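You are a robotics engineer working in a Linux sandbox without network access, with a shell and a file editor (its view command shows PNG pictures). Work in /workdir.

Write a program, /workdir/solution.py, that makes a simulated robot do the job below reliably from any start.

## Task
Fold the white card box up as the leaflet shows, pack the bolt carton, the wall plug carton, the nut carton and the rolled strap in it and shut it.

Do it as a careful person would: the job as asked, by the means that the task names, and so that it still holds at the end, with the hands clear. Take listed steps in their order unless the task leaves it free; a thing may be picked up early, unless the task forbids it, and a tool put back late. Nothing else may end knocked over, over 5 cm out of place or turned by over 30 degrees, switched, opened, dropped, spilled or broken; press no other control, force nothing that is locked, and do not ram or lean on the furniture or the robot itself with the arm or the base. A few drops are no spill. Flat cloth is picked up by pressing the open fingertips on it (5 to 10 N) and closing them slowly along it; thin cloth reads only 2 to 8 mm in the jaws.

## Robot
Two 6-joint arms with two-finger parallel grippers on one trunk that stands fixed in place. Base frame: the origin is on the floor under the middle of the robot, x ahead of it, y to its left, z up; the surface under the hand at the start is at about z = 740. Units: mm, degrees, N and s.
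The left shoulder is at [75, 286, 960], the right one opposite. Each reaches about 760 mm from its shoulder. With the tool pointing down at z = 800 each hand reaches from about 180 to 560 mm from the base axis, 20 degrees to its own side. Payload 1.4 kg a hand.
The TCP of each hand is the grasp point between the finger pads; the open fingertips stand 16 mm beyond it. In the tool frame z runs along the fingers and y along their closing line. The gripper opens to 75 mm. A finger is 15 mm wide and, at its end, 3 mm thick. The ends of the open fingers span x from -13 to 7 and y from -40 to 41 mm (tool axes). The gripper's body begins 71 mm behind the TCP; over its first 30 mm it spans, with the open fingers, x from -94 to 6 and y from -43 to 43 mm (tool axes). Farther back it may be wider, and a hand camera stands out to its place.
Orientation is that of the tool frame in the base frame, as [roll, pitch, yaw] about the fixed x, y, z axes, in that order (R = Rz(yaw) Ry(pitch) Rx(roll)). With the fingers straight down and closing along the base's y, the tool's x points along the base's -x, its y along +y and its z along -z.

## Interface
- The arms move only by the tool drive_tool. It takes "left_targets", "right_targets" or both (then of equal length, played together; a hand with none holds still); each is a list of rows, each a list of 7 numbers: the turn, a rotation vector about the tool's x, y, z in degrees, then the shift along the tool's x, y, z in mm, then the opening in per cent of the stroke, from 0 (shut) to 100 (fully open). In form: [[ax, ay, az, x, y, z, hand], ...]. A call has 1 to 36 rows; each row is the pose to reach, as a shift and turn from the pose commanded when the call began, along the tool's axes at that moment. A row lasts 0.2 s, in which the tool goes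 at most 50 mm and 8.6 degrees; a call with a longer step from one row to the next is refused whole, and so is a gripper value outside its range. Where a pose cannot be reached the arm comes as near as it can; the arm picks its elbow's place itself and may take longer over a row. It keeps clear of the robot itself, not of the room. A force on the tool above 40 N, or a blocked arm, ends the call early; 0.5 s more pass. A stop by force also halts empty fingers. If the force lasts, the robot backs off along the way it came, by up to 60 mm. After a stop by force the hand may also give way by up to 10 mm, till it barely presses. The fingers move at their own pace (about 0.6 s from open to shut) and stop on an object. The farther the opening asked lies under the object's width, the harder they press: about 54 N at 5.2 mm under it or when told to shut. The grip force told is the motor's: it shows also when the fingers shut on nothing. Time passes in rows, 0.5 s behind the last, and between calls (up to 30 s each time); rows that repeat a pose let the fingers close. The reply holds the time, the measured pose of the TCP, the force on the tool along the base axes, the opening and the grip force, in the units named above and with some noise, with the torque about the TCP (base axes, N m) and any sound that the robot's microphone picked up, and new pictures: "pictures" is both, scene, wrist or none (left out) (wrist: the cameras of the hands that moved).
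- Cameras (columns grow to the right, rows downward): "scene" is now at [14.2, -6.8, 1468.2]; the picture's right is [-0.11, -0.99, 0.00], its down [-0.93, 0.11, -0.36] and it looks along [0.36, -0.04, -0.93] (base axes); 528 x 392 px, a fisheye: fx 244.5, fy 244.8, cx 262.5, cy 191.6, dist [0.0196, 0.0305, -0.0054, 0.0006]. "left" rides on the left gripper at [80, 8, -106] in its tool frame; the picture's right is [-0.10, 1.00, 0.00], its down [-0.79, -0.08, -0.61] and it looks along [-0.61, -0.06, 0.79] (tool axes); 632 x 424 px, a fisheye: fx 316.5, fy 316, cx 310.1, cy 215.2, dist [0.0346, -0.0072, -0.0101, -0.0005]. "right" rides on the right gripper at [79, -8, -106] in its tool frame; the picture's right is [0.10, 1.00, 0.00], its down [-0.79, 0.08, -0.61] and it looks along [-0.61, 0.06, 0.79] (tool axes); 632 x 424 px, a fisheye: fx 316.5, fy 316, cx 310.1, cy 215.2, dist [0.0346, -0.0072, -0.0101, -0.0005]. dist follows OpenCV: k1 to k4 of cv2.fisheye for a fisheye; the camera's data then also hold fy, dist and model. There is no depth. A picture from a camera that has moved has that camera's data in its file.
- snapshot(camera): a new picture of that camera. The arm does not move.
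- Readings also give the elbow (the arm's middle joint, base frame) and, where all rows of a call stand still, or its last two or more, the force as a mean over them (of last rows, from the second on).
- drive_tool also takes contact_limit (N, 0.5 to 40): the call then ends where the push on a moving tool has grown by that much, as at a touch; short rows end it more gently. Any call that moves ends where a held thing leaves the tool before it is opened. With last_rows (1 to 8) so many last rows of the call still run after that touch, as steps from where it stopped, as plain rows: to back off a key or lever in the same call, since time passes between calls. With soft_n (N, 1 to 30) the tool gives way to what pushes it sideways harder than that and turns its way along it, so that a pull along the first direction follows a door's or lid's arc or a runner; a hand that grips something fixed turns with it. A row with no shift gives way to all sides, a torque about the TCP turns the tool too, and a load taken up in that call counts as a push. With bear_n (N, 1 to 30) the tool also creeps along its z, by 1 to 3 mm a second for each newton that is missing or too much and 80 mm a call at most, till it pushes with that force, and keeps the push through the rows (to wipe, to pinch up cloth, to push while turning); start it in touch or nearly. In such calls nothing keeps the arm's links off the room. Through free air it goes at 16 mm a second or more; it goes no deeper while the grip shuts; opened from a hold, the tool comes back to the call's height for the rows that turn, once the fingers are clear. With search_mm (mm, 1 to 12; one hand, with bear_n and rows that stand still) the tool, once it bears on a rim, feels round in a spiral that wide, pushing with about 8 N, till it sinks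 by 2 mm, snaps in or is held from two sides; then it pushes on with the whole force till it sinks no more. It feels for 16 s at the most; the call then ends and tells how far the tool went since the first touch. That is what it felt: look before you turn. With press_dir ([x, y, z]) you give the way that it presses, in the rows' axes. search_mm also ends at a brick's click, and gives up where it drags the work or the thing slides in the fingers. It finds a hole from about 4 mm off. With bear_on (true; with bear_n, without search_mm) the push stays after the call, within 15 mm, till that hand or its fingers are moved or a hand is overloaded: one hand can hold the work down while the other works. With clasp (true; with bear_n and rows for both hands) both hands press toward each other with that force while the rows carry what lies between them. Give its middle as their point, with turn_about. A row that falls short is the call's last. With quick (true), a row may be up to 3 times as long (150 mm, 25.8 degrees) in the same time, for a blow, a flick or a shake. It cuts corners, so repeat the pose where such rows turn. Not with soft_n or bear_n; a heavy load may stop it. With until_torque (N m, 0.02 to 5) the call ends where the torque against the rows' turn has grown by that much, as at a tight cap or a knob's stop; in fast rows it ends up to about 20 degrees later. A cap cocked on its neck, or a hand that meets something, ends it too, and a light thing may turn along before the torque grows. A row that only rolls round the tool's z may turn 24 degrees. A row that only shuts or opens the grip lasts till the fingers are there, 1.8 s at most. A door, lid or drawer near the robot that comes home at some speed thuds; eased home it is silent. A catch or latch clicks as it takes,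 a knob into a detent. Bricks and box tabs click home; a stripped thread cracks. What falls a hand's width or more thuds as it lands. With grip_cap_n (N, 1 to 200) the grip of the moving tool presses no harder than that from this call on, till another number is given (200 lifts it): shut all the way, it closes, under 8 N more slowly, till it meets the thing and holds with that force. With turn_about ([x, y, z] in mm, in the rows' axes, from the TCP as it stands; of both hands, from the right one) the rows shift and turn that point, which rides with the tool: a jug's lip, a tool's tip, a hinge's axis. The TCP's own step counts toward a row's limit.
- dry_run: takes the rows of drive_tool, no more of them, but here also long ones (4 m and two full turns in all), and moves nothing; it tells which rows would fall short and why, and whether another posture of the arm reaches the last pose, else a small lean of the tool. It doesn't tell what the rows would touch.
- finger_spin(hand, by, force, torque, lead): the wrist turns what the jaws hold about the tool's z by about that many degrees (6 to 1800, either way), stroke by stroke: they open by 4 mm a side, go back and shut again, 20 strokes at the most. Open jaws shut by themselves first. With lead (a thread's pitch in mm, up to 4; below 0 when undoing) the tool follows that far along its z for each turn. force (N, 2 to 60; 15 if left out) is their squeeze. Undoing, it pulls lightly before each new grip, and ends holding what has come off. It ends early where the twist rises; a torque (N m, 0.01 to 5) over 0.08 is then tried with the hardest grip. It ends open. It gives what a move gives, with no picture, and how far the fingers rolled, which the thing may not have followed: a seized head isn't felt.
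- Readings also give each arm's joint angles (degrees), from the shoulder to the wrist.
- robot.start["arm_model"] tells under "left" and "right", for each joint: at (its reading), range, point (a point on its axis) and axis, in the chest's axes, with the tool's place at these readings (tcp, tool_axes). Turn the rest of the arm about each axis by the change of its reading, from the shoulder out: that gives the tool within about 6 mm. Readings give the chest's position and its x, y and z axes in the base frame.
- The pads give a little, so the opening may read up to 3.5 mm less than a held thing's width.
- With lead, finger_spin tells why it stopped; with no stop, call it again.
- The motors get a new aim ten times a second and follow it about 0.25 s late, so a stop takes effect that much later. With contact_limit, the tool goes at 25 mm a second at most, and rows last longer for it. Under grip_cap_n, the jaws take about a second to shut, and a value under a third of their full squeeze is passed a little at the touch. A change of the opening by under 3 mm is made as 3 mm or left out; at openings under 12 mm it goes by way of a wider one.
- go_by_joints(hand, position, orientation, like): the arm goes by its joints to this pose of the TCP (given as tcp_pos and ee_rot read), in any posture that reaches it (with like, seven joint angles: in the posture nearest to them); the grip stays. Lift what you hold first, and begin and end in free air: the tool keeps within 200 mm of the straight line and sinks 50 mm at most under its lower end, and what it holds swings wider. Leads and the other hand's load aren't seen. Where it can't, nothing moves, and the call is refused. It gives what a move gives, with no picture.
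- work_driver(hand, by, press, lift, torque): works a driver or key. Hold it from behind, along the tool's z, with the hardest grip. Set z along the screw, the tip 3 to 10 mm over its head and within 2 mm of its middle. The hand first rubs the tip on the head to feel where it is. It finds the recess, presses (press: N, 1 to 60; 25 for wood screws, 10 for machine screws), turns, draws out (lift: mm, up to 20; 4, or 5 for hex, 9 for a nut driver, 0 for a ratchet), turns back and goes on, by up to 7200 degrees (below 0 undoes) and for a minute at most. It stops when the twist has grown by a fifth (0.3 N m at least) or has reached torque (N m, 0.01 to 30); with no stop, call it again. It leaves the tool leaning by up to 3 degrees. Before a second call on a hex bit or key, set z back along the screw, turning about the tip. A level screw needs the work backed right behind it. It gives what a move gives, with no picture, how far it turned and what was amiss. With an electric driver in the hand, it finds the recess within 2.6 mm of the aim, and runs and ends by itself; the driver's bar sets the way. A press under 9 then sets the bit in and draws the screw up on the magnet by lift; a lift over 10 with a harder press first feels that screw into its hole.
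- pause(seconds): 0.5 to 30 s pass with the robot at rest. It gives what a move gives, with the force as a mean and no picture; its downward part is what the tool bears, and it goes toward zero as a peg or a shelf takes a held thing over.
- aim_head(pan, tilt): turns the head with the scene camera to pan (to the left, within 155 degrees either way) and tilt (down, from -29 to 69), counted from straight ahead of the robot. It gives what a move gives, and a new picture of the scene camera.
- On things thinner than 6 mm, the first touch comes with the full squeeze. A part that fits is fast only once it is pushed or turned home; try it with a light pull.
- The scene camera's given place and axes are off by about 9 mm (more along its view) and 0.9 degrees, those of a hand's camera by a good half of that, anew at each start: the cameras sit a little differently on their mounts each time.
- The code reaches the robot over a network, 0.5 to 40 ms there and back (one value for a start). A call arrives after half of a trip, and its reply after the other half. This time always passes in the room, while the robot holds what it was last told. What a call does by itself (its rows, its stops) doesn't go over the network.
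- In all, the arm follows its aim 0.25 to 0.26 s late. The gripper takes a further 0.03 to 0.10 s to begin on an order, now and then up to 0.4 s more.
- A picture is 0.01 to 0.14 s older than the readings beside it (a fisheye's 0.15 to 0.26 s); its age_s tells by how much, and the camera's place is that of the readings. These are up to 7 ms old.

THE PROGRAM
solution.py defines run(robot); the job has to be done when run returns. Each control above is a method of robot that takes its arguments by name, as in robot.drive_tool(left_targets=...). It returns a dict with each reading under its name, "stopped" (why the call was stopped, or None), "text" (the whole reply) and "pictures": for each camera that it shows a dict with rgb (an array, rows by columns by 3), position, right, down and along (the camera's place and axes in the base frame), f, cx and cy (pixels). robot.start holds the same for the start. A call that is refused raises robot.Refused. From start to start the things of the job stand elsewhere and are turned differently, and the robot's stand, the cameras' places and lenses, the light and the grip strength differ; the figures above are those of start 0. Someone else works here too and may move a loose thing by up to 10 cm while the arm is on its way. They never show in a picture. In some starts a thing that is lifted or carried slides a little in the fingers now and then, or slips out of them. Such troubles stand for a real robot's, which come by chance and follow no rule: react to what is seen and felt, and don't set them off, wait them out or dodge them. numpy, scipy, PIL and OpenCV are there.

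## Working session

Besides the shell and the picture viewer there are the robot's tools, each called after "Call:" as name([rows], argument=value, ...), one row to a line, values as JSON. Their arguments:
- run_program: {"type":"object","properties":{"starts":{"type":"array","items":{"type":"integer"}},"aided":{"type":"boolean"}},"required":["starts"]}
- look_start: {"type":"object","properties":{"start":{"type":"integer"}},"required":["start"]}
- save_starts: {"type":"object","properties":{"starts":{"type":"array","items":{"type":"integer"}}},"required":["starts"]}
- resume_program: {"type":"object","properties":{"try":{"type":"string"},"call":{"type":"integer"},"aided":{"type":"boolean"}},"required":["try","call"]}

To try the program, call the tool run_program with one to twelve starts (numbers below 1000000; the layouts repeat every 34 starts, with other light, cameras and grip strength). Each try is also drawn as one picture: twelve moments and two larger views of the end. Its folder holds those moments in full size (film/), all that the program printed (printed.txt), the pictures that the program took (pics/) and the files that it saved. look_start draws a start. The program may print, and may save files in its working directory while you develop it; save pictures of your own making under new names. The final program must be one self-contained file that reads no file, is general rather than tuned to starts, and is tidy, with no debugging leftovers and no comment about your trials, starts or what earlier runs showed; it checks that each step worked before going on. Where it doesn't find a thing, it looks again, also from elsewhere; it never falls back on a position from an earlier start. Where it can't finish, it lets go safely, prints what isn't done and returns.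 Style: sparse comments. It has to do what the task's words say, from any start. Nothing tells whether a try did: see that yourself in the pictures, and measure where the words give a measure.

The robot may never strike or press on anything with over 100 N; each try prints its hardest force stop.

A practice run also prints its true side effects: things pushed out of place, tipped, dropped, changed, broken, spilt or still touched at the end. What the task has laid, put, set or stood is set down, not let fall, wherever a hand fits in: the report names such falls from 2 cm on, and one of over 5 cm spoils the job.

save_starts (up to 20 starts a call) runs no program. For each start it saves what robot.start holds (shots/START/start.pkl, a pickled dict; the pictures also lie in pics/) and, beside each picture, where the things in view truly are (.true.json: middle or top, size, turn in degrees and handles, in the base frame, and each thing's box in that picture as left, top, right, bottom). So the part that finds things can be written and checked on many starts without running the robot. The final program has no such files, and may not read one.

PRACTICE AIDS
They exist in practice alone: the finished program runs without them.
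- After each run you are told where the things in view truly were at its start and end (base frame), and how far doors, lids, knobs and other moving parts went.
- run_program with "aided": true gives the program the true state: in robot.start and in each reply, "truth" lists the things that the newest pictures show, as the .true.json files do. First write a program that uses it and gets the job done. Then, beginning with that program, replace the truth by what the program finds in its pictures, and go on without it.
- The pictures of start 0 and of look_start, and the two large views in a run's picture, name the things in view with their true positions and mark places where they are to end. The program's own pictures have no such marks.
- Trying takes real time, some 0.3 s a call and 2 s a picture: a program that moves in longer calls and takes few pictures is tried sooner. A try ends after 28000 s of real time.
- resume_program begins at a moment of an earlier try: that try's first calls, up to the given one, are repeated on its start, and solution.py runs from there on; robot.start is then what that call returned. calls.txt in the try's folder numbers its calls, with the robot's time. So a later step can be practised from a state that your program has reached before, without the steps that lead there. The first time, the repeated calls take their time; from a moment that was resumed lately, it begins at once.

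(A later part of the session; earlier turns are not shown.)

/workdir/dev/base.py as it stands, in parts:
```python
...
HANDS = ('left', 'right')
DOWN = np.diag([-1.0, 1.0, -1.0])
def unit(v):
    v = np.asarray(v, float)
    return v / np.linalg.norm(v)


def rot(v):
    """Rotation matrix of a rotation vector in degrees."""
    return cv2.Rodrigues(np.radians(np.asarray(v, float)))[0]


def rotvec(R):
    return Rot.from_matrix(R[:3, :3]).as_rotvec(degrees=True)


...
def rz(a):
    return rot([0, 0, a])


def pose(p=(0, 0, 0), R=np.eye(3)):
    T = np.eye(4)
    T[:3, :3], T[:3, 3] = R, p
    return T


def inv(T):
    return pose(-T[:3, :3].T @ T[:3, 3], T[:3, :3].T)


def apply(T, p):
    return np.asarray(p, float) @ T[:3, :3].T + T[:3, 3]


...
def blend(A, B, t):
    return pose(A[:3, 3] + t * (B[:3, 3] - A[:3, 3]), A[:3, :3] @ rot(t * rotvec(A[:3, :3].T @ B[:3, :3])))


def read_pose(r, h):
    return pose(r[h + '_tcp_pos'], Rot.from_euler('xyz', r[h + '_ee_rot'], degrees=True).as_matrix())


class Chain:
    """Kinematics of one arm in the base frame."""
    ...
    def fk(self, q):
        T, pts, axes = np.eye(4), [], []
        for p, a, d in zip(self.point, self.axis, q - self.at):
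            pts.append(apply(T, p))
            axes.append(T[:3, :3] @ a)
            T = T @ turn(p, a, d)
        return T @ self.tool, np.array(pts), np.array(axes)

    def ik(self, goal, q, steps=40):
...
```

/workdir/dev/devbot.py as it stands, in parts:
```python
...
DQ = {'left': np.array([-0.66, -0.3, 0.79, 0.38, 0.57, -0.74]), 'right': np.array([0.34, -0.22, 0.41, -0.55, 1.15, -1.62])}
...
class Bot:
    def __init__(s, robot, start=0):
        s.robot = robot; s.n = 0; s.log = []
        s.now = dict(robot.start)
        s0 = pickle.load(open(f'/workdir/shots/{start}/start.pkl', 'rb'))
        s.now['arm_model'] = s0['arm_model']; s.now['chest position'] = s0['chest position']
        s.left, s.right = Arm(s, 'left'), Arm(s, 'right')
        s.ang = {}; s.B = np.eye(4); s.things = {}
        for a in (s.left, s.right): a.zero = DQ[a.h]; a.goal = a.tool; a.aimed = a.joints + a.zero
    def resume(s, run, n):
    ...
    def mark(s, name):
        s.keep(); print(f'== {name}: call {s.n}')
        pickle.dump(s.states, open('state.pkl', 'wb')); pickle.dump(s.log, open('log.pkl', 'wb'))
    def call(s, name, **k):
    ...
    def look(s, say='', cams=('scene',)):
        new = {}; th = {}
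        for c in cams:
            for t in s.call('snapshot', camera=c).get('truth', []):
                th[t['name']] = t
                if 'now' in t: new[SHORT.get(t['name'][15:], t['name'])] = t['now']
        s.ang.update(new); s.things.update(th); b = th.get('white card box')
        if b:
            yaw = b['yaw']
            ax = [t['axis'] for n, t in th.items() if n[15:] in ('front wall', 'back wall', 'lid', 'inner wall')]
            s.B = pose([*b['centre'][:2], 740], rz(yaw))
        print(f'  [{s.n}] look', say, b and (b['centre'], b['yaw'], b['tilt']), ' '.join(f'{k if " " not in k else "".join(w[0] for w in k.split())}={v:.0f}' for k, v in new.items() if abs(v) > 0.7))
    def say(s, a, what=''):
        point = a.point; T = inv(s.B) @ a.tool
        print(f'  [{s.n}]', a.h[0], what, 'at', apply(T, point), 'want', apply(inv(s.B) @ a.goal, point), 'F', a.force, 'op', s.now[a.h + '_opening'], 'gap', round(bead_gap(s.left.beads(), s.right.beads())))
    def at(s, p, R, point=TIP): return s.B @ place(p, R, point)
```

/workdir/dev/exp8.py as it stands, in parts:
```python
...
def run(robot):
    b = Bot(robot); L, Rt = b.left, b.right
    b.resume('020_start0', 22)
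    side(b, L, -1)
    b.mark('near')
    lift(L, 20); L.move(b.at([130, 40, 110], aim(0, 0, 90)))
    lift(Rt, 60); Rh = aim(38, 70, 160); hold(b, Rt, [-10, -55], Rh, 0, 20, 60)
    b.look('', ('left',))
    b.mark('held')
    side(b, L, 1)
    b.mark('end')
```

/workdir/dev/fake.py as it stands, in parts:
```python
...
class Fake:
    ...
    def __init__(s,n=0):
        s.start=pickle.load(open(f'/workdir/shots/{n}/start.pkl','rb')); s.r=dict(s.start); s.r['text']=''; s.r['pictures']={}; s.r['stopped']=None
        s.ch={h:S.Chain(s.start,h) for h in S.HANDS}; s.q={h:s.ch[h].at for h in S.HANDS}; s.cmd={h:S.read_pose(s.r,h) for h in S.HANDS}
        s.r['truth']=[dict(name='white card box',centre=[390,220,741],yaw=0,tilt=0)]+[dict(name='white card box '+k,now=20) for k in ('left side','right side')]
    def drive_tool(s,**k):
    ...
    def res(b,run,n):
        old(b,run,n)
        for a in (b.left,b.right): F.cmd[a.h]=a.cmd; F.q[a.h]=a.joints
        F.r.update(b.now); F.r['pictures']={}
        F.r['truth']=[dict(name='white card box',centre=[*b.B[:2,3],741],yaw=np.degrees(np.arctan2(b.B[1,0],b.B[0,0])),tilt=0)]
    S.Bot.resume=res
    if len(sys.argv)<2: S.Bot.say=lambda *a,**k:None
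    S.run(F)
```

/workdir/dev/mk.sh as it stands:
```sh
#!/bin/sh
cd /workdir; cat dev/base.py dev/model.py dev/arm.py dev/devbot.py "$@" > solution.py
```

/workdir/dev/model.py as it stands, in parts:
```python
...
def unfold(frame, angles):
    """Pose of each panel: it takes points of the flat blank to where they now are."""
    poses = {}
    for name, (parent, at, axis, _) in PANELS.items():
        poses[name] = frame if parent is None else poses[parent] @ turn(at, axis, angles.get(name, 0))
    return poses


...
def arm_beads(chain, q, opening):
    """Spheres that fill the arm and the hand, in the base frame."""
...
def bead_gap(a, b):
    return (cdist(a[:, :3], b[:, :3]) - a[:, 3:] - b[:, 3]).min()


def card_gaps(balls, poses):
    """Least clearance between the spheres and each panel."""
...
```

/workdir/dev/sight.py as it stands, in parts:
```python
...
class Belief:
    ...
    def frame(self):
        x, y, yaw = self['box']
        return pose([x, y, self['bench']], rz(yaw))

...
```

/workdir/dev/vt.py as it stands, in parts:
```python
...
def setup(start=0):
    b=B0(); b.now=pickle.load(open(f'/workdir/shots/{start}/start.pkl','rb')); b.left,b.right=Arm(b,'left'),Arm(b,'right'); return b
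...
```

```bash
cd /workdir; cat > dev/arm.py <<'E'


class Failed(Exception):
    pass


UP = np.array([0.0, 0.0, 1.0])
TIP = np.array([0.0, 0.0, 16.0])
STROKE = 75.0
SOFT = np.array([0.19, 0.19, 0.19, 2.3, 3.0, 5.7])  # give of the motors, degrees per N m
FLEX = np.array([0.1, 0.08, 0.05, 0.6, 0.6, 0.8])  # give beyond the motors, which no reading shows
DRAG = np.array([0.1, 0.38, 0.33, 0.5, 0.5, 0.4])  # lag from friction, degrees
PLAY = np.array([0.11, 0.08, 0.03, 0.1, 0.1, 0.12])


def aim(lean, heading, camera):
    """Tool axes: leaning from straight down toward heading, with the camera's side toward the azimuth `camera`."""
    return rot(rz(heading) @ [0, -lean, 0]) @ rz(camera - 180) @ DOWN


def place(p, R, point=TIP):
    """Tool pose that puts its `point` at p."""
    return pose(np.asarray(p, float) - R @ point, R)


class Arm:
    """One arm. Poses given to it are true ones; `zero` holds the errors of its joint readings."""

    def __init__(self, bot, h):
        self.bot, self.h = bot, h
        self.chain = Chain(bot.now, h)
        self.zero = np.zeros(6)
        self.opening = min(STROKE, bot.now[h + '_opening'])
        self.point = TIP
        self.resync()

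    def resync(self):
        self.cmd, self.push, self.drag = read_pose(self.bot.now, self.h), np.zeros(3), np.zeros(6)
        self.aimed = self.joints
        self.goal = self.tool

    @property
    def readings(self):
        return np.array(self.bot.now[self.h + '_joint angles'])[self.chain.k]

    def sag(self, q, push, point):
        """How far the joints lie from their readings, and the torque that the push takes."""
        T, pts, axes = self.chain.fk(q)
        weight = np.cross(axes, apply(T, [-20, 0, -110]) - pts)[:, 2] * -0.008
        torque = np.cross(axes, apply(T, point) - pts) @ push / 1000
        return self.zero + FLEX * (weight - torque) - PLAY * self.drag / DRAG, torque

    @property
    def joints(self):
        return self.readings + self.sag(self.readings, self.push, self.point)[0]

    @property
    def tool(self):
        return self.chain.fk(self.joints)[0] @ inv(self.chain.fk(self.readings)[0]) @ read_pose(self.bot.now, self.h)

    @property
    def force(self):
        return np.array(self.bot.now[self.h + '_wrist_force'])

    def solve(self, T):
        """Joint angles for a pose, or None."""
        x, y = T[:2, 3] - self.chain.point[0, :2]
        swing = np.degrees(np.arctan2(y, x)) * np.sign(self.chain.axis[0, 2])
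        for roll in (0, 80, -80):
            q, miss = self.chain.ik(T, [swing, 40, 90, 40, 90, roll], 60)
            if miss < 0.5:
                return q

    def rows(self, path, openings, forces, point, step):
        """Commands that lead through the poses, allowing for the joints' give and friction."""
        rows, q, last = [], self.aimed, self.cmd
        was = self.goal, self.opening, self.push
        for now in zip(path, openings, forces):
            D = inv(was[0]) @ now[0]
            n = int(max(np.linalg.norm(D[:3, 3]) / step, np.linalg.norm(rotvec(D)) / 7)) + 1
            for t in np.arange(1, n + 1) / n:
                T, gap, F = blend(was[0], now[0], t), was[1] + t * (now[1] - was[1]), was[2] + t * (now[2] - was[2])
                before, (q, miss) = q, self.chain.ik(T, q)
                if miss > 2:
                    raise Failed(f'the {self.h} arm cannot reach {T[:3, 3].round()} {q}')
                if q[2] < 33:
                    print('   straight', self.h, q)
                self.drag = np.clip(self.drag + 4 * (q - before), -DRAG, DRAG)
                sag, torque = self.sag(q, F, point)
                G = self.chain.fk(np.clip(q - sag + SOFT * torque + self.drag, self.chain.lo, self.chain.hi))[0]
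                D = inv(last) @ G
                m = int(max(np.linalg.norm(D[:3, 3]) / 48, np.linalg.norm(rotvec(D)) / 8.3)) + 1
                rows += [(blend(last, G, (i + 1) / m), gap) for i in range(m)]
                last = G
            was = now
        self.aimed = q
        return rows

    def move(self, path, opening=None, force=(0, 0, 0), point=TIP, step=35, still=0, **options):
        """Drives through the poses, leaning on the joints so as to push with `force` at `point` there."""
        path = path if isinstance(path, list) else [path]
        if np.ndim(opening) == 0 and opening is not None:
            self.opening = opening
        openings = np.broadcast_to(self.opening if opening is None else opening, len(path))
        forces = np.broadcast_to(np.asarray(force, float), (len(path), 3))
        rows = self.rows(path, openings, forces, point, step)
        rows += rows[-1:] * still
        self.goal, self.push, self.point = path[-1], forces[-1], point
        for i in range(0, len(rows), 36):
            part = [(inv(self.cmd) @ G, gap) for G, gap in rows[i:i + 36]]
            targets = [[*rotvec(E), *E[:3, 3], float(np.clip(100 * gap / STROKE, 0, 100))] for E, gap in part]
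            reply = self.bot.call('drive_tool', **{self.h + '_targets': targets}, **options)
            self.cmd, self.opening = rows[i + len(part) - 1]
            if reply['stopped'] or 'reach' in reply['text']:
                print('   STOP', self.h, reply['stopped'], [l for l in reply['text'].split('\n') if 'reach' in l])
                self.resync()
                return False
        return True

    def grip(self, opening, still=3, **options):
        return self.move(self.goal, opening, self.push, self.point, still=still, **options)

    def error(self):
        T = self.tool
        return np.r_[apply(self.goal, self.point) - apply(T, self.point), rotvec(self.goal @ inv(T))]

    def beads(self):
        return arm_beads(self.chain, self.joints, self.opening)
E
cat > dev/t_cal3.py <<'E'
exec(open('/workdir/dev/vt.py').read())
np.set_printoptions(precision=2)
b=setup(0); D=pickle.load(open('dev/cal.pkl','rb'))
def jac(c,q,P):
    T,pts,ax=c.fk(q); p=apply(T,P); return np.vstack([np.radians(np.cross(ax,p-pts)).T,ax.T]),T,pts,ax
for h in HANDS:
    a=getattr(b,h); c=a.chain; S=[o for o in D if o['h']==h and o['r'][0]>0.7*o['r'][1]]
    A=[];W=[];y=[];Jt=[]
    for o in S:
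        J,T,pts,ax=jac(c,o['q'],TIP); Jc=jac(c,o['q'],o['cam'][:3,3])[0]; Rc=(T@o['cam'])[:3,:3]
        p=apply(T,TIP); M=np.zeros((6,4)); M[:3,:3]=np.eye(3); M[:3,3]=np.radians(np.cross([0,0,1],p-[452,74,740])); M[5,3]=1
        A.append(np.hstack([np.eye(6),np.linalg.solve(Jc,np.kron(np.eye(2),Rc)),np.linalg.solve(J,M)])); a.drag=o['drag']
        y.append(o['d']-a.sag(o['q'],o['push'],TIP)[0]); W.append(np.linalg.inv(o['P']+np.diag([.05,.05,.05,.1,.1,.1])**2)); Jt.append(J)
    pr=[3]*6+[4,4,4,.6,.6,.6]+[.3,.3,.1,.2]
    H=np.diag(1/np.array(pr)**2.)+sum(a.T@w@a for a,w in zip(A,W)); x=np.linalg.solve(H,sum(a.T@w@d for a,w,d in zip(A,W,y)))
    R=np.array([J@(d-a@x) for a,d,J in zip(A,y,Jt)]); print(h,x[:6].round(2).tolist(),x[6:12].round(2).tolist(),x[12:],np.sqrt((R**2).mean(0)))
    print(c.axis[0],c.point[0])
E
python3 dev/t_cal3.py
```

```text
left [-0.06, -0.1, 0.12, 0.46, 0.74, -0.88] [1.11, -3.25, 1.05, -0.1, -0.15, -0.2] [ 1.56 -0.91  0.15  0.01] [0.82 1.55 1.08 0.22 0.2  0.19]
[ 0.  0. -1.] [ 60.  300.  919.1]
right [0.3, -0.02, -0.09, -0.62, 1.02, -1.68] [-0.53, 2.75, 2.17, -0.38, -0.44, -0.51] [ 0.19  0.24  0.03 -0.17] [0.92 1.27 1.07 0.15 0.26 0.24]
[0. 0. 1.] [  60.  -300.   919.1]
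```

```bash
cd /workdir; python3 - <<'E'
s=open('dev/devbot.py').read()
a=s.index("DQ = "); b=s.index("SHORT =")
s=s[:a]+"DQ = {'left': np.array([-0.06, -0.1, 0.12, 0.46, 0.74, -0.88]), 'right': np.array([0.3, -0.02, -0.09, -0.62, 1.02, -1.68])}\n"+s[b:]
s=s.replace("a.zero = DQ[a.h]; a.goal = a.tool; a.aimed = a.joints + a.zero","a.zero = DQ[a.h]; a.resync()")
s=s.replace("        s.ang.update(new); s.things","        s.ang.update(new); s.things")
s+='''    def other(s, a): return s.right if a is s.left else s.left
'''
open('dev/devbot.py','w').write(s)
E
cat > dev/lib2.py <<'E'

def clearance(b, a, q, opening):
    balls = arm_beads(a.chain, q, opening)
    return np.array([min(card_gaps(balls, unfold(b.B, b.ang)).values()), bead_gap(balls, b.other(a).beads()),
                     (balls[:, 2] - balls[:, 3]).min() - 740])

def between(q0, q1, step=7):
    return list(np.linspace(q0, q1, int(np.abs(q1 - q0).max() / step) + 2)[1:])

def travel(b, a, T, opening):
    q0, q1 = a.aimed, a.solve(T)
    if q1 is None: raise Failed(f'{a.h} cannot reach {T[:3, 3]}')
    wide = max(opening, a.opening)
    need = np.minimum(np.minimum(clearance(b, a, q0, a.opening), clearance(b, a, q1, opening)) - 3, [12, 30, 10])
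    best = None
    for height in (0, 45, 80, 120, 170, 230, 290):
        vias = [a.chain.ik(pose(UP * max(0, 740 + height - apply(G, TIP)[2])) @ G, q)[0] for G, q in ((a.goal, q0), (T, q1))]
        legs = between(q0, vias[0], 3), between(*vias), between(vias[1], q1, 3)
        gaps = [a.opening] * len(legs[0]) + list(np.linspace(a.opening, opening, len(legs[1]))) + [opening] * len(legs[2])
        qs = sum(legs, [])
        short = min((clearance(b, a, q, g) - need).min() for q, g in zip(qs, gaps))
        if best is None or short > best[0]: best = short, qs, gaps, height
        if short >= 0: break
    if best[0] < 0: print('   TIGHT', a.h, best[0], best[3], need)
    a.move([a.chain.fk(q)[0] for q in best[1][:-1]] + [T], best[2], step=45, still=1)

def hold(b, a, p, R, opening=0, force=22, z=3):
    travel(b, a, b.at([*p, z + 15], R), opening)
    a.move([b.at([*p, z], R)] * 3, force=np.outer([0.1, 0.5, 1], -UP * force), step=8)
    b.say(a, 'hold')

def release(a, dz=20):
    a.move([a.goal, pose([0, 0, dz]) @ a.goal], point=a.point)

def drag(b, a, p, R, B1, force=14):
    hold(b, a, p, R, 75, force)
    T = B1 @ inv(b.B) @ a.goal
    d = unit(T[:3, 3] - a.goal[:3, 3]) * 0.4 * force
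    a.move([a.goal, T], force=d - UP * force, step=14, still=1)
    a.move(T, force=-UP * force); release(a)

def radial(s, t): return np.array([s * np.cos(np.radians(t)), 0, np.sin(np.radians(t))])

def side_stroke(b, a, s, V, R, t0, t1, push, down=5, hold=0):
    out = np.array([s, 0, 0.]); hinge = np.array([s * 101.5, V, 1.5])
    Rb = b.B[:3, :3]; sg = np.sign(R[:, 1] @ out)
    def op(t): return np.interp(t, [70, 120], [75, 25])
    def P(t): return np.array([0, sg * op(t) / 2, 16])
    edge = hinge + 53 * radial(s, t0); z = edge[2] - 16
    p0 = np.array([*(edge + 8 * out)[:2], max(z, -down)])
    travel(b, a, b.at([*p0[:2], edge[2] + 10], R, P(0)), 75)
    a.move(b.at(p0, R, P(0)), step=7, point=P(0), still=1); b.say(a, 'down')
    z = apply(inv(b.B) @ a.tool, P(0))[2]
    h = edge[2] - z
    def tip(t):
        w = np.clip((t - 65) / 20, 0, 1)
        return (hinge + 53 * radial(s, t) + R[:, 2] * h / -R[2, 2]) * (1 - w) + w * (hinge + 37 * radial(s, t) + 1.5 * radial(s, t - 90))
    def T(t, d=0): return b.at(tip(t) + d, R, P(t))
    def F(t): return Rb @ (-push * np.clip((80 - t) / 40, 0, 1) * radial(s, t) + (0.03 * t + 0.4) * radial(s, t + 90))
    low = (p0[2] - z) * UP * 0.6
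    a.move([T(t0, low + [0, w, 0]) for w in (0, 4, -4, 0)], force=[-f * push * Rb @ out for f in (0.5, 1, 1, 1)], step=10, point=P(0), still=1)
    b.say(a, 'at edge')
    ts = np.linspace(t0, t1, int((t1 - t0) / 7) + 2)
    a.move([T(t) for t in ts], [op(t) for t in ts], force=[F(t) for t in ts], step=12, point=P(t1), still=hold)
    b.say(a, f'{t1}')
    return T, op
E
cat > dev/exp11.py <<'E'

def run(robot):
    b = Bot(robot); L, Rt = b.left, b.right
    b.B = pose([452.4, 74.2, 740], rz(-4))
    drag(b, L, [0, 30], aim(0, 0, 180), pose([400, 245, 740], rz(0)))
    travel(b, L, b.at([100, 40, 90], aim(0, 0, 90)), 75)
    b.look('drag', ('left',))
    hold(b, Rt, [-15, -58], aim(40, 70, 160), 0, 22)
    b.look('held', ('left',))
    b.mark('held')
    for push, lean, down in ((8, 8, 5), (12, 8, 5), (8, 8, 8), (12, 8, 8), (10, 12, 6), (10, 5, 6), (6, 8, 6), (14, 8, 6)):
        T, op = side_stroke(b, L, 1, 0, aim(lean, 180, 90), 0, 7, push, down, 4)
        b.look(f'push {push} lean {lean} down {down}', ('left',)); b.say(L)
        L.move(T(0, np.array([10, 0, 3])), point=L.point)
    b.mark('end')
E
dev/mk.sh dev/lib2.py dev/exp11.py; sed -i 's/centre=\[390,220,741\]/centre=[400,245,741]/; s/+\[dict(name=.white card box .+k,now=20) for k in (.left side.,.right side.)\]//; s/F.q\[a.h\]=a.joints/F.q[a.h]=a.readings/' dev/fake.py; time python3 dev/fake.py | tail -12
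```

```text
Traceback (most recent call last):
  File "/workdir/dev/fake.py", line 34, in <module>
    S.run(F)
    ~~~~~^^^
  File "/workdir/solution.py", line 482, in run
    travel(b, L, b.at([100, 40, 90], aim(0, 0, 90)), 75)
    ~~~~~~^^^^^^^^^^^^^^^^^^^^^^^^^^^^^^^^^^^^^^^^^^^^^^
  File "/workdir/solution.py", line 422, in travel
    if q1 is None: raise Failed(f'{a.h} cannot reach {T[:3, 3]}')
                   ^^^^^^^^^^^^^^^^^^^^^^^^^^^^^^^^^^^^^^^^^^^^^^
solution.Failed: left cannot reach [554.9 107.1 846. ]

real	0m0.551s
user	0m0.730s
sys	0m0.020s
```

```bash
cd /workdir; sed -i 's/    a.move(T, force=-UP \* force); release(a)/    a.move(T, force=-UP * force); release(a); b.B = B1/' dev/lib2.py; dev/mk.sh dev/lib2.py dev/exp11.py; time python3 dev/fake.py | tail -12
```

```text
  [27] look push 8 lean 8 down 8 ([400, 245, 741], 0, 0) 
  [33] look push 12 lean 8 down 8 ([400, 245, 741], 0, 0) 
   straight left [ 11.1  76.2  30.4  85.1  87.7 -79.1]
   straight left [ 11.1  76.2  30.4  85.1  87.7 -79.1]
   straight left [ 11.1  76.6  31.1  84.1  87.7 -79.1]
   straight left [ 11.1  76.9  31.8  83.1  87.7 -79.1]
   straight left [ 11.1  77.3  32.3  82.2  87.7 -79.1]
  [39] look push 10 lean 12 down 6 ([400, 245, 741], 0, 0) 
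  [45] look push 10 lean 5 down 6 ([400, 245, 741], 0, 0) 
  [51] look push 6 lean 8 down 6 ([400, 245, 741], 0, 0) 
  [57] look push 14 lean 8 down 6 ([400, 245, 741], 0, 0) 
== end: call 58
real	0m1.390s
user	0m1.522s
sys	0m0.054s
```

Call:
run_program(starts=[0], aided=true)

```text
start 0: the program crashed; ended at 49 s after 34 calls; force stops 0; side effects: fittings box is still touched; picture: runs/024_start0/film.png
truly, at the start (base frame, mm): white card box middle [452.0, 74.0, 741.0], turned -4.0 degrees; bolt carton middle [624.0, -226.0, 763.0], turned -79.0 degrees; white card box inside top [453.0, 76.0, 743.0], turned -4.0 degrees; wall plug carton middle [557.0, -260.0, 763.0], turned -79.0 degrees; nut carton middle [476.0, -225.0, 763.0], turned -79.0 degrees; rolled strap middle [431.0, -311.0, 763.0], turned -79.0 degrees; white card box left side middle [325.0, 84.0, 741.0], turned to 0.0 degrees (shut 90.0, open 0.0); white card box left front ear middle [318.0, -19.0, 741.0], turned to -0.0 degrees (shut 90.0, open 0.0); white card box left back ear middle [332.0, 186.0, 741.0], turned to 0.0 degrees (shut 90.0, open 0.0); wax tin middle [420.0, -415.0, 761.0], turned -90.0 degrees; white card box inner wall middle [441.0, -88.0, 741.0], turned to -0.0 degrees (shut 90.0, open 0.0); fittings board middle [522.0, -247.0, 746.0], turned -79.0 degrees; white card box wall top middle [443.0, -58.0, 741.0], turned to -0.0 degrees (shut 90.0, open 0.0); white card box front wall middle [445.0, -29.0, 741.0], turned to -0.0 degrees (shut 90.0, open 0.0); wax pad middle [380.0, -488.0, 750.0], turned -90.0 degrees; white card box back wall middle [460.0, 178.0, 741.0], turned to -0.0 degrees (shut 90.0, open 0.0)
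truly, at the end (base frame, mm): white card box middle [407.0, 221.0, 741.0], turned 1.0 degrees; bolt carton middle [624.0, -226.0, 763.0], turned -79.0 degrees; white card box inside top [407.0, 223.0, 743.0], turned 1.0 degrees; white card box right side middle [535.0, 224.0, 742.0], turned to 1.1 degrees (shut 90.0, open 0.0); white card box front wall middle [409.0, 118.0, 742.0], turned to 0.2 degrees (shut 90.0, open 0.0); white card box wall top middle [410.0, 88.0, 742.0], turned to 0.0 degrees (shut 90.0, open 0.0); white card box inner wall middle [410.0, 59.0, 742.0], turned to 0.0 degrees (shut 90.0, open 0.0); white card box right front ear middle [537.0, 122.0, 742.0], turned to 0.0 degrees (shut 90.0, open 0.0); white card box right back ear middle [533.0, 327.0, 742.0], turned to 0.2 degrees (shut 90.0, open 0.0); white card box left front ear middle [281.0, 116.0, 742.0], turned to -0.0 degrees (shut 90.0, open 0.0); white card box left side middle [279.0, 219.0, 742.0], turned to 0.5 degrees (shut 90.0, open 0.0); white card box back wall middle [405.0, 325.0, 741.0], turned to 0.0 degrees (shut 90.0, open 0.0); white card box left back ear middle [277.0, 321.0, 742.0], turned to 0.2 degrees (shut 90.0, open 0.0); fittings box leaflet middle [728.0, 136.0, 883.0], turned -92.0 degrees; white card box right lid wing middle [520.0, 428.0, 742.0], turned to 0.3 degrees (shut 90.0, open 0.0); white card box lid middle [403.0, 423.0, 742.0], turned to -0.0 degrees (shut 90.0, open 0.0)
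truly, parts that move: white card box left side turns from 90 (shut) to 0 (open) degrees: 0 at the start, 0 to 0.5 on the way, 0.5 at the end; white card box left front ear turns from 90 (shut) to 0 (open) degrees: -0 at the start, -0 to -0 on the way, -0 at the end; white card box left back ear turns from 90 (shut) to 0 (open) degrees: 0 at the start, 0 to 0.2 on the way, 0.2 at the end; white card box inner wall turns from 90 (shut) to 0 (open) degrees: -0 at the start, -0 to -0 on the way, 0 at the end; white card box wall top turns from 90 (shut) to 0 (open) degrees: -0 at the start, -0 to -0 on the way, 0 at the end; white card box front wall turns from 90 (shut) to 0 (open) degrees: -0 at the start, -0 to 0.2 on the way, 0.2 at the end; white card box back wall turns from 90 (shut) to 0 (open) degrees: -0 at the start, -0 to -0 on the way, 0 at the end; white card box right side turns from 90 (shut) to 0 (open) degrees: 0 at the start, 0 to 5.5 on the way, 1.1 at the end
   0.   -4.1] F [-0.1  0.2  4.6] op 75.0 gap 37
  [14] l 7 at [155.4  -3.    0.3] want [153.5   0.    3.6] F [ 8.3 -0.5 -2.2] op 75.0 gap 36
  [15] look push 8 lean 8 down 5 ([408.0, 219.0, 741.0], 0.0, 0) fs=1
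  [15] l  at [155.4  -4.    0.3] want [153.5  -1.    3.6] F [ 8.3 -0.5 -2.2] op 75.0 gap 36
  [18] l down at [160.5  -1.   -2.9] want [162.5   0.   -5. ] F [-5.2  1.2  5.9] op 74.8 gap 41
  [19] l at edge at [156.6  -2.7  -2.2] want [153.9   0.   -4.2] F [ 2.9 -0.9  5.4] op 75.0 gap 37
  [20] l 7 at [156.4  -1.4   3.4] want [153.5   0.    3.5] F [ 8.5  1.2 -0.6] op 75.0 gap 36
  [21] look push 12 lean 8 down 5 ([407.0, 220.0, 741.0], 1.0, 0) fs=6
  [21] l  at [157.3  -5.2   3.4] want [154.4  -3.7   3.5] F [ 8.5  1.2 -0.6] op 75.0 gap 36
  [24] l down at [157.3   2.7  -3.7] want [162.5   0.   -8. ] F [-3.8  0.5 11.7] op 74.8 gap 43
  [25] l at edge at [159.5   0.6  -2.2] want [153.8   0.   -6.3] F [ 8.2 -2.1  6.5] op 75.0 gap 41
  [26] l 7 at [155.1  -1.    1.4] want [153.4   0.    2.7] F [ 9.3 -0.3 -2.6] op 75.0 gap 38
  [27] look push 8 lean 8 down 8 ([407.0, 221.0, 741.0], 1.0, 0) fs=3
  [27] l  at [155.   -2.    1.4] want [153.4  -1.    2.7] F [ 9.3 -0.3 -2.6] op 75.0 gap 38
  [30] l down at [159.2   2.   -4. ] want [162.5   0.   -8. ] F [-4.4 -0.2 12. ] op 74.8 gap 44
  [31] l at edge at [160.4  -0.9  -2.4] want [153.7   0.   -6.4] F [ 4.3 -1.1  7.4] op 75.0 gap 41
  [32] l 7 at [157.   -1.4   0.3] want [153.3   0.    2.4] F [ 6.6  1.  -1.7] op 75.0 gap 39
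  [33] look push 12 lean 8 down 8 ([407.0, 221.0, 741.0], 1.0, 0) fs=1
  [33] l  at [157.   -1.4   0.3] want [153.3   0.    2.4] F [ 6.6  1.  -1.7] op 75.0 gap 39
Traceback (most recent call last):
  File "solution.py", line 488, in run
    T, op = side_stroke(b, L, 1, 0, aim(lean, 180, 90), 0, 7, push, down, 4)
            ~~~~~~~~~~~^^^^^^^^^^^^^^^^^^^^^^^^^^^^^^^^^^^^^^^^^^^^^^^^^^^^^
  File "solution.py", line 461, in side_stroke
    travel(b, a, b.at([*p0[:2], edge[2] + 10], R, P(0)), 75)
    ~~~~~~^^^^^^^^^^^^^^^^^^^^^^^^^^^^^^^^^^^^^^^^^^^^^^^^^^
  File "solution.py", line 422, in travel
    if q1 is None: raise Failed(f'{a.h} cannot reach {T[:3, 3]}')
                   ^^^^^^^^^^^^^^^^^^^^^^^^^^^^^^^^^^^^^^^^^^^^^^
<run_path>.Failed: left cannot reach [536.1 223.3 774.9]
```

```bash
cd /workdir; grep -v straight runs/024_start0/printed.txt | head -28 | cut -c1-150
```

```text
  [2] l hold at [-3.7 31.7  2.5] want [-0. 30.  3.] F [-1.1  1.3 21.2] op 75.0 gap 272
  [7] look drag ([408.0, 216.0, 742.0], 0.0, 0) 
  [9] r hold at [-20.3 -52.7   3.2] want [-15. -58.   3.] F [-3.1 -8.  26.3] op 0.0 gap 76
  [10] look held ([408.0, 218.0, 741.0], 0.0, 0) 
== held: call 10
  [12] l down at [160.9  -1.3  -2.8] want [162.5   0.   -5. ] F [ 0.4 -0.8  9.8] op 74.8 gap 41
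  [13] l at edge at [158.8  -3.3  -2.7] want [153.9   0.   -4.1] F [-0.1  0.2  4.6] op 75.0 gap 37
  [14] l 7 at [155.4  -3.    0.3] want [153.5   0.    3.6] F [ 8.3 -0.5 -2.2] op 75.0 gap 36
  [15] look push 8 lean 8 down 5 ([408.0, 219.0, 741.0], 0.0, 0) fs=1
  [15] l  at [155.4  -4.    0.3] want [153.5  -1.    3.6] F [ 8.3 -0.5 -2.2] op 75.0 gap 36
  [18] l down at [160.5  -1.   -2.9] want [162.5   0.   -5. ] F [-5.2  1.2  5.9] op 74.8 gap 41
  [19] l at edge at [156.6  -2.7  -2.2] want [153.9   0.   -4.2] F [ 2.9 -0.9  5.4] op 75.0 gap 37
  [20] l 7 at [156.4  -1.4   3.4] want [153.5   0.    3.5] F [ 8.5  1.2 -0.6] op 75.0 gap 36
  [21] look push 12 lean 8 down 5 ([407.0, 220.0, 741.0], 1.0, 0) fs=6
  [21] l  at [157.3  -5.2   3.4] want [154.4  -3.7   3.5] F [ 8.5  1.2 -0.6] op 75.0 gap 36
  [24] l down at [157.3   2.7  -3.7] want [162.5   0.   -8. ] F [-3.8  0.5 11.7] op 74.8 gap 43
  [25] l at edge at [159.5   0.6  -2.2] want [153.8   0.   -6.3] F [ 8.2 -2.1  6.5] op 75.0 gap 41
  [26] l 7 at [155.1  -1.    1.4] want [153.4   0.    2.7] F [ 9.3 -0.3 -2.6] op 75.0 gap 38
  [27] look push 8 lean 8 down 8 ([407.0, 221.0, 741.0], 1.0, 0) fs=3
  [27] l  at [155.   -2.    1.4] want [153.4  -1.    2.7] F [ 9.3 -0.3 -2.6] op 75.0 gap 38
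  [30] l down at [159.2   2.   -4. ] want [162.5   0.   -8. ] F [-4.4 -0.2 12. ] op 74.8 gap 44
  [31] l at edge at [160.4  -0.9  -2.4] want [153.7   0.   -6.4] F [ 4.3 -1.1  7.4] op 75.0 gap 41
  [32] l 7 at [157.   -1.4   0.3] want [153.3   0.    2.4] F [ 6.6  1.  -1.7] op 75.0 gap 39
  [33] look push 12 lean 8 down 8 ([407.0, 221.0, 741.0], 1.0, 0) fs=1
  [33] l  at [157.   -1.4   0.3] want [153.3   0.    2.4] F [ 6.6  1.  -1.7] op 75.0 gap 39
Traceback (most recent call last):
```

```bash
cd /workdir; cat >> dev/lib2.py <<'E'

def side(b, a, s):
    name = 'near side' if s < 0 else 'far side'; R = aim(8, 0 if s < 0 else 180, 90)
    for attempt in range(4):
        t0 = b.ang.get(name, 0)
        if t0 > 70: return
        if t0 < 14:
            T, op = side_stroke(b, a, s, 0, R, t0, 50, 10); b.look('', ('left',))
            a.move([T(t, np.array([s * (50 - t) / 3, 0, 0])) for t in (40, 28)], point=a.point, still=1); b.look('rest', ('left',))
        else:
            T, op = side_stroke(b, a, s, 0, R, t0, 142, 5, hold=6); b.look('', ('left',))
            ts = (120, 100, 80, 68)
            a.move([T(t) for t in ts], [op(t) for t in ts], still=1); b.look('rest', ('left',))
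            a.move(pose(45 * UP) @ a.goal)

def ear(b, a, s, t, top=150):
    end = 'near' if s < 0 else 'far'; name = f"{end} {'front' if t < 0 else 'back'} ear"
    x, z = np.array([0, s * t, 0.]), np.array([-s, 0, 0.])
    G = place([s * 133, t * 106, 1.5], np.array([x, np.cross(z, x), z]).T)
    def T(side, angle, up=0): return unfold(b.B, {end + ' side': side, name: angle})[name] @ G @ pose([0, 0, -up])
    s0, t0 = (b.ang[end + ' side'] + 87) / 2, b.ang.get(name, 0)
    travel(b, a, T(s0, t0, 32), 36)
    a.move(T(s0, t0), still=1); a.grip(0); b.say(a, 'pinched')
    a.move([T(86, x) for x in np.linspace(t0, top, 22)], still=5); b.say(a, 'over'); b.look('', (a.h,))
    a.move([T(84, x) for x in np.linspace(top, 88, 10)]); a.grip(30)
    a.move(T(84, 88, 35), still=1); b.look('rest', (a.h,))
E
python3 - <<'E'
s=open('/workdir/dev/arm.py').read()
s=s.replace("""                if q[2] < 33:
                    print('   straight', self.h, q)
""","""                worst = np.minimum(worst, [q[2], bead_gap(arm_beads(self.chain, q, gap), other), min((q - self.chain.lo).min(), (self.chain.hi - q).min())])
""")
s=s.replace("        was = self.goal, self.opening, self.push\n","        was = self.goal, self.opening, self.push\n        worst, other = np.full(3, 999.), self.bot.other(self).beads()\n")
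s=s.replace("        self.aimed = q\n        return rows","        self.aimed = q\n        if (worst < [33, 20, 2]).any(): print('   LOW elbow, gap, limit', self.h, worst, q)\n        return rows")
open('/workdir/dev/arm.py','w').write(s)
s=open('/workdir/dev/fake.py').read()
s=s.replace("    if len(sys.argv)<2:","""    oldlook=S.Bot.look
    def look(b,say='',cams=()):
        import inspect
        f=inspect.stack()[1]; l=f.frame.f_locals
        if f.function=='side': b.ang[l['name']]=26 if l['t0']<14 else 80
        if f.function=='ear': b.ang[l['name']]=88
        b.ang.update(getattr(S,'FAKE',{}).get(say,{}))
    S.Bot.look=look
    if len(sys.argv)<2:""")
open('/workdir/dev/fake.py','w').write(s)
E
cat > dev/exp12.py <<'E'

def run(robot):
    b = Bot(robot); L, Rt = b.left, b.right
    b.B = pose([452.4, 74.2, 740], rz(-4)); B1 = pose([395, 245, 740], rz(0))
    for k in range(3):
        drag(b, L, [0, 0], aim(0, 0, 180 - 45 * k), B1)
        L.move(pose(50 * UP) @ L.goal, still=1); b.look('drag', ('left',))
        if np.linalg.norm(b.B[:3, 3] - B1[:3, 3]) < 8: break
    travel(b, L, b.at([-130, 30, 90], aim(0, 0, 90)), 75)
    hold(b, Rt, [30, -55], aim(45, 85, 175)); b.look('held', ('left',)); b.mark('held')
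    side(b, L, -1)
    travel(b, L, b.at([130, 40, 110], aim(0, 0, 90)), 75)
    release(Rt); hold(b, Rt, [-15, -58], aim(40, 70, 160)); b.look('held', ('left',)); b.mark('held2')
    side(b, L, 1)
    travel(b, L, b.at([100, 90, 110], aim(0, 0, 120)), 36); b.mark('sides')
    release(Rt); hold(b, Rt, [20, -172], aim(45, 75, 165)); b.look('held', ('left',))
    for s, t in ((1, 1), (1, -1), (-1, 1), (-1, -1)):
        print('ear', s, t); ear(b, L, s, t)
    b.look('', ('scene',)); b.mark('ears')
E
dev/mk.sh dev/lib2.py dev/exp12.py; time python3 dev/fake.py | tail -32
```

```text
== held: call 9
== held2: call 24
   LOW elbow, gap, limit left [61.7 12.  23.2] [ 13.2  48.5  82.1  57.2  88.2 -76.9]
   LOW elbow, gap, limit left [73.4 15.8 25.6] [ 12.6  52.   73.4  62.4  88.3 -77.5]
== sides: call 36
ear 1 1
ear 1 -1
ear -1 1
ear -1 -1
== ears: call 71
real	0m3.676s
user	0m3.768s
sys	0m0.060s
```

```bash
cd /workdir; cat > dev/hsearch.py <<'E'
"""search a holder pose"""
exec(open('/workdir/dev/vt.py').read())
b=setup(0)
def worker(h,Ts,ops):
    a=getattr(b,h); out=[]
    for T,o in zip(Ts,ops):
        q=a.solve(T); assert q is not None,T
        out.append(arm_beads(a.chain,q,o))
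    return np.vstack(out)
def search(h,cases,lo,hi,score_extra=lambda x:0,n=1500,seed=0,z=3):
    a=getattr(b,h); rng=np.random.default_rng(seed); lo,hi=np.array(lo,float),np.array(hi,float)
    def f(x):
        R=aim(*x[2:]); s=[]
        for B,W,angs in cases:
            q=a.solve(B@place([x[0],x[1],z],R))
            if q is None: return -99,None
            balls=arm_beads(a.chain,q,0); up=balls[balls[:,2]>740+z+14]
            card=min(g for ang in angs for k,g in card_gaps(balls if 0 else up,unfold(B,ang)).items())
            card2=min([g for ang in angs for k,g in card_gaps(balls,unfold(B,ang)).items() if unfold(B,ang)[k][2,2]<0.99 or unfold(B,ang)[k][2,3]>745]+[99])
            s.append([bead_gap(balls,W),card2*2,(q[2]-30)*2.5,min((q-a.chain.lo).min(),(a.chain.hi-q).min())*4,((up[:,2]-up[:,3]).min()-740-z)*5])
        s=np.min(s,0); return s.min()+0.02*np.minimum(s,60).mean()+score_extra(x),s
    best=[(-99,None,None)]
    for i in range(n):
        x=rng.uniform(lo,hi) if i<n//4 or best[0][1] is None else np.clip(best[0][1]+rng.normal(0,1,5)*(hi-lo)*rng.choice([.03,.1,.2]),lo,hi)
        v,s=f(x)
        if v>best[0][0]: best[0]=(v,x,s)
    print(best[0][1].round(),best[0][2].round())
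E
cat > dev/t_h1.py <<'E'
exec(open('/workdir/dev/hsearch.py').read())
def radial(s, t): return np.array([s * np.cos(np.radians(t)), 0, np.sin(np.radians(t))])
for s,V in ((1,0),(1,20),(-1,0)):
  cases=[]
  for y in (220,275):
    B=pose([395,y,740]); R=aim(8,0 if s<0 else 180,90); sg=np.sign(R[0,1]*s)
    ts=(0,50,90,120,142); ops=[np.interp(t,[70,120],[75,25]) for t in ts]
    Ts=[B@place(np.array([s*101.5,V,1.5])+(53 if t<60 else 37)*radial(s,t)-[s*10*(t>100),0,0],R,np.array([0,sg*o/2,16])) for t,o in zip(ts,ops)]
    cases.append((B,worker('left',Ts,ops),[{'near side':80,'far side':135}] if s>0 else [{'near side':135},{'near side':90}]))
  search('right',cases,[-20 if s>0 else -10,-62,25,20,90],[40,-30,62,110,330],n=500)
E
time python3 dev/t_h1.py
```

```text
[ 30. -61.  56.  22. 264.] [ 39.  39.  76. 181.  48.]
[ 35. -58.  59.  77. 330.] [ 48.  46. 150. 116.  46.]
[  6. -57.  56.  98. 187.] [ 53.  92.  57. 160.  52.]
real	0m53.607s
user	0m50.354s
sys	0m3.432s
```

```bash
cd /workdir; cat > dev/t_h1.py <<'E'
exec(open('/workdir/dev/hsearch.py').read())
def radial(s, t): return np.array([s * np.cos(np.radians(t)), 0, np.sin(np.radians(t))])
cases=[]
for s,V in ((1,10),(-1,0)):
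  for y in (220,275):
    B=pose([395,y,740]); R=aim(8,0 if s<0 else 180,90); sg=np.sign(R[0,1]*s)
    ts=(0,90,142); ops=[np.interp(t,[70,120],[75,25]) for t in ts]
    Ts=[B@place(np.array([s*101.5,V,1.5])+(53 if t<60 else 37)*radial(s,t)-[s*10*(t>100),0,0],R,np.array([0,sg*o/2,16])) for t,o in zip(ts,ops)]
    cases.append((B,worker('left',Ts,ops),[{'near side':80,'far side':135}] if s>0 else [{'near side':135}]))
search('right',cases,[-10,-60,25,60,120],[30,-45,55,110,220],n=400)
search('right',cases,[-10,-60,25,60,240],[30,-45,55,110,340],n=400)
E
time python3 dev/t_h1.py
```

```text
[ -8. -58.  55.  77. 170.] [ 32.  33. 134. 196.  43.]
[ 29. -60.  55. 110. 340.] [16. 16. 71. 45. 34.]
real	0m45.287s
user	0m42.913s
sys	0m2.513s
```

```bash
cd /workdir; python3 - <<'E'
s=open('dev/exp12.py').read()
s=s.replace("hold(b, Rt, [30, -55], aim(45, 85, 175))","hold(b, Rt, [-5, -57], aim(54, 77, 170))")
s=s.replace("    release(Rt); hold(b, Rt, [-15, -58], aim(40, 70, 160)); b.look('held', ('left',)); b.mark('held2')\n","    b.mark('near')\n")
open('dev/exp12.py','w').write(s)
s=open('dev/lib2.py').read()
s=s.replace("side_stroke(b, a, s, 0, R,","side_stroke(b, a, s, 5 + 5 * s, R,")
open('dev/lib2.py','w').write(s)
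E
dev/mk.sh dev/lib2.py dev/exp12.py; time python3 dev/fake.py | tail -32
```

```text
== held: call 9
== near: call 21
== sides: call 33
ear 1 1
ear 1 -1
ear -1 1
ear -1 -1
== ears: call 68
real	0m3.668s
user	0m3.769s
sys	0m0.077s
```

Call:
run_program(starts=[0], aided=true)

```text
start 0: the program ran to its end; ended at 188 s after 109 calls; force stops 0; side effects: fittings box inner is still touched; picture: runs/025_start0/film.png
truly, at the start (base frame, mm): white card box middle [452.0, 74.0, 741.0], turned -4.0 degrees; bolt carton middle [624.0, -226.0, 763.0], turned -79.0 degrees; white card box inside top [453.0, 76.0, 743.0], turned -4.0 degrees; wall plug carton middle [557.0, -260.0, 763.0], turned -79.0 degrees; nut carton middle [476.0, -225.0, 763.0], turned -79.0 degrees; rolled strap middle [431.0, -311.0, 763.0], turned -79.0 degrees; white card box left side middle [325.0, 84.0, 741.0], turned to 0.0 degrees (shut 90.0, open 0.0); white card box left front ear middle [318.0, -19.0, 741.0], turned to -0.0 degrees (shut 90.0, open 0.0); white card box left back ear middle [332.0, 186.0, 741.0], turned to 0.0 degrees (shut 90.0, open 0.0); wax tin middle [420.0, -415.0, 761.0], turned -90.0 degrees; white card box inner wall middle [441.0, -88.0, 741.0], turned to -0.0 degrees (shut 90.0, open 0.0); fittings board middle [522.0, -247.0, 746.0], turned -79.0 degrees; white card box wall top middle [443.0, -58.0, 741.0], turned to -0.0 degrees (shut 90.0, open 0.0); white card box front wall middle [445.0, -29.0, 741.0], turned to -0.0 degrees (shut 90.0, open 0.0); wax pad middle [380.0, -488.0, 750.0], turned -90.0 degrees; white card box back wall middle [460.0, 178.0, 741.0], turned to -0.0 degrees (shut 90.0, open 0.0)
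truly, at the end (base frame, mm): white card box middle [397.0, 251.0, 742.0], turned 1.0 degrees; bolt carton middle [624.0, -226.0, 763.0], turned -79.0 degrees; white card box inside top [397.0, 253.0, 743.0], turned 1.0 degrees; wall plug carton middle [557.0, -260.0, 763.0], turned -79.0 degrees; nut carton middle [476.0, -225.0, 763.0], turned -79.0 degrees; rolled strap middle [431.0, -311.0, 763.0], turned -79.0 degrees; white card box inner wall middle [400.0, 89.0, 741.0], turned to 0.4 degrees (shut 90.0, open 0.0); white card box wall top middle [400.0, 118.0, 741.0], turned to 0.3 degrees (shut 90.0, open 0.0); white card box left front ear middle [318.0, 172.0, 776.0], turned to 79.9 degrees (shut 90.0, open 0.0); white card box front wall middle [399.0, 148.0, 742.0], turned to -0.9 degrees (shut 90.0, open 0.0); white card box left side middle [289.0, 249.0, 768.0], turned to 74.3 degrees (shut 90.0, open 0.0); white card box right front ear middle [481.0, 173.0, 776.0], turned to 76.9 degrees (shut 90.0, open 0.0); white card box left back ear middle [315.0, 328.0, 775.0], turned to 80.5 degrees (shut 90.0, open 0.0); white card box right side middle [507.0, 254.0, 767.0], turned to 72.7 degrees (shut 90.0, open 0.0); white card box back wall middle [395.0, 355.0, 742.0], turned to 0.2 degrees (shut 90.0, open 0.0); white card box right back ear middle [479.0, 336.0, 775.0], turned to 71.2 degrees (shut 90.0, open 0.0)
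truly, parts that move: white card box left side turns from 90 (shut) to 0 (open) degrees: 0 at the start, 0 to 139.3 on the way, 74.3 at the end; white card box left front ear turns from 90 (shut) to 0 (open) degrees: -0 at the start, -9.6 to 149 on the way, 79.9 at the end; white card box left back ear turns from 90 (shut) to 0 (open) degrees: 0 at the start, -9.6 to 150 on the way, 80.5 at the end; white card box inner wall turns from 90 (shut) to 0 (open) degrees: -0 at the start, -0.1 to 2.3 on the way, 0.4 at the end; white card box wall top turns from 90 (shut) to 0 (open) degrees: -0 at the start, -0.3 to 1.4 on the way, 0.3 at the end; white card box front wall turns from 90 (shut) to 0 (open) degrees: -0 at the start, -3.8 to 1.8 on the way, -0.9 at the end; white card box back wall turns from 90 (shut) to 0 (open) degrees: -0 at the start, -1.3 to 0.7 on the way, 0.2 at the end; white card box right side turns from 90 (shut) to 0 (open) degrees: 0 at the start, 0 to 136.2 on the way, 72.7 at the end
 6.4 -1.6  6.5] op 75.0 gap 45
  [52] l 50 at [142.4   8.4  20.3] want [133.4  10.   26.6] F [8.7 0.  0.3] op 75.0 gap 45
  [53] look  ([399.0, 247.0, 741.0], -1.0, 0) fs=36 ns=74
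  [55] look rest ([399.0, 247.0, 741.0], -1.0, 0) fs=15 ns=74
  [57] l down at [158.8   9.6  -2.1] want [160.8  10.   -1.1] F [-1.2 -1.3  4.4] op 74.6 gap 48
  [58] l at edge at [150.   10.7  -1.8] want [150.4  10.   -1.5] F [ 4.5 -1.2  1.5] op 75.0 gap 43
  [59] l 142 at [73.9  9.3 25.5] want [73.3 10.  25.5] F [ 3.9 -0.8  5.3] op 25.4 gap 41
  [60] look  ([399.0, 247.0, 741.0], -1.0, 0) fs=136 fbe=-3 ffe=-3 ns=74
  [62] look rest ([399.0, 247.0, 741.0], -1.0, 0) fs=72 fbe=-1 ffe=-1 ns=74
== sides: call 64
  [67] r hold at [  17.4 -167.9    5.5] want [  20. -172.    3.] F [-1.8 -8.5 27.1] op 0.0 gap 232
  [68] look held ([399.0, 248.0, 742.0], -1.0, 0) fbe=-1 ffe=-1 fs=72
ear 1 1
  [71] l pinched at [103.7 108.   26.8] want [107.8 106.   32.4] F [ 3.2 -0.7  3.3] op 2.0 gap 224
  [73] l over at [61.3 64.2 34.8] want [87.3 44.8 34.1] F [-3.4  4.2  1.2] op 3.2 gap 185
  [74] look  ([383.0, 247.0, 744.0], 5.0, 2) fbe=128 fs=77 wall=2 back=-1 ffe=-1
  [78] look rest ([377.0, 246.0, 742.0], 8.0, 0) fbe=71 fs=69 ffe=-1
ear 1 -1
  [81] l pinched at [ 105.4 -106.8   28.6] want [ 108.5 -106.    32.2] F [-0.9  0.1 -0.7] op 2.0 gap 60
  [83] l over at [ 84.9 -46.2  32.9] want [ 87.3 -44.8  34.1] F [ 3.6 -1.1 -1.3] op 2.2 gap 101
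  [84] look  ([387.0, 249.0, 743.0], 4.0, 1) ffe=140 inner=1 top=1 fs=87 wall=-3 fbe=71 ns=73
  [88] look rest ([397.0, 251.0, 742.0], 1.0, 0) ffe=77 fs=73 fbe=71 ns=73
ear -1 1
  [91] l pinched at [-110.6  105.1   31.3] want [-107.2  106.    32.5] F [-0.1  0.6  1.5] op 2.0 gap 227
  [93] l over at [-92.3  50.3  34.5] want [-87.3  44.8  34.1] F [ 0.7  1.3 -0.8] op 2.0 gap 168
  [94] look  ([397.0, 251.0, 743.0], 1.0, 1) nbe=150 ns=86 wall=1 back=-1 ffe=77 fbe=71
  [98] look rest ([397.0, 251.0, 742.0], 1.0, 0) nbe=81 ns=74 ffe=77 fbe=71
ear -1 -1
  [101] l pinched at [-108.9 -103.2   30. ] want [-106.9 -106.    32.5] F [-1.9  1.4  1.5] op 2.0 gap 28
  [103] l over at [-90.  -45.8  33.9] want [-87.3 -44.8  34.1] F [ 1.2 -0.2 -1.7] op 2.0 gap 100
  [104] look  ([397.0, 251.0, 745.0], 1.0, 0) nfe=149 inner=2 top=1 ns=86 wall=-4 ffe=77 nbe=81 back=-1 fs=73 fbe=71
  [108] look rest ([397.0, 251.0, 742.0], 1.0, 0) nfe=80 wall=-1 ns=74 ffe=77 nbe=80 fs=73 fbe=71
  [109] look  ([397.0, 251.0, 742.0], 1.0, 0) nfe=80 wall=-1 ns=74 ffe=77 nbe=80 fs=73 fbe=71
== ears: call 109
```

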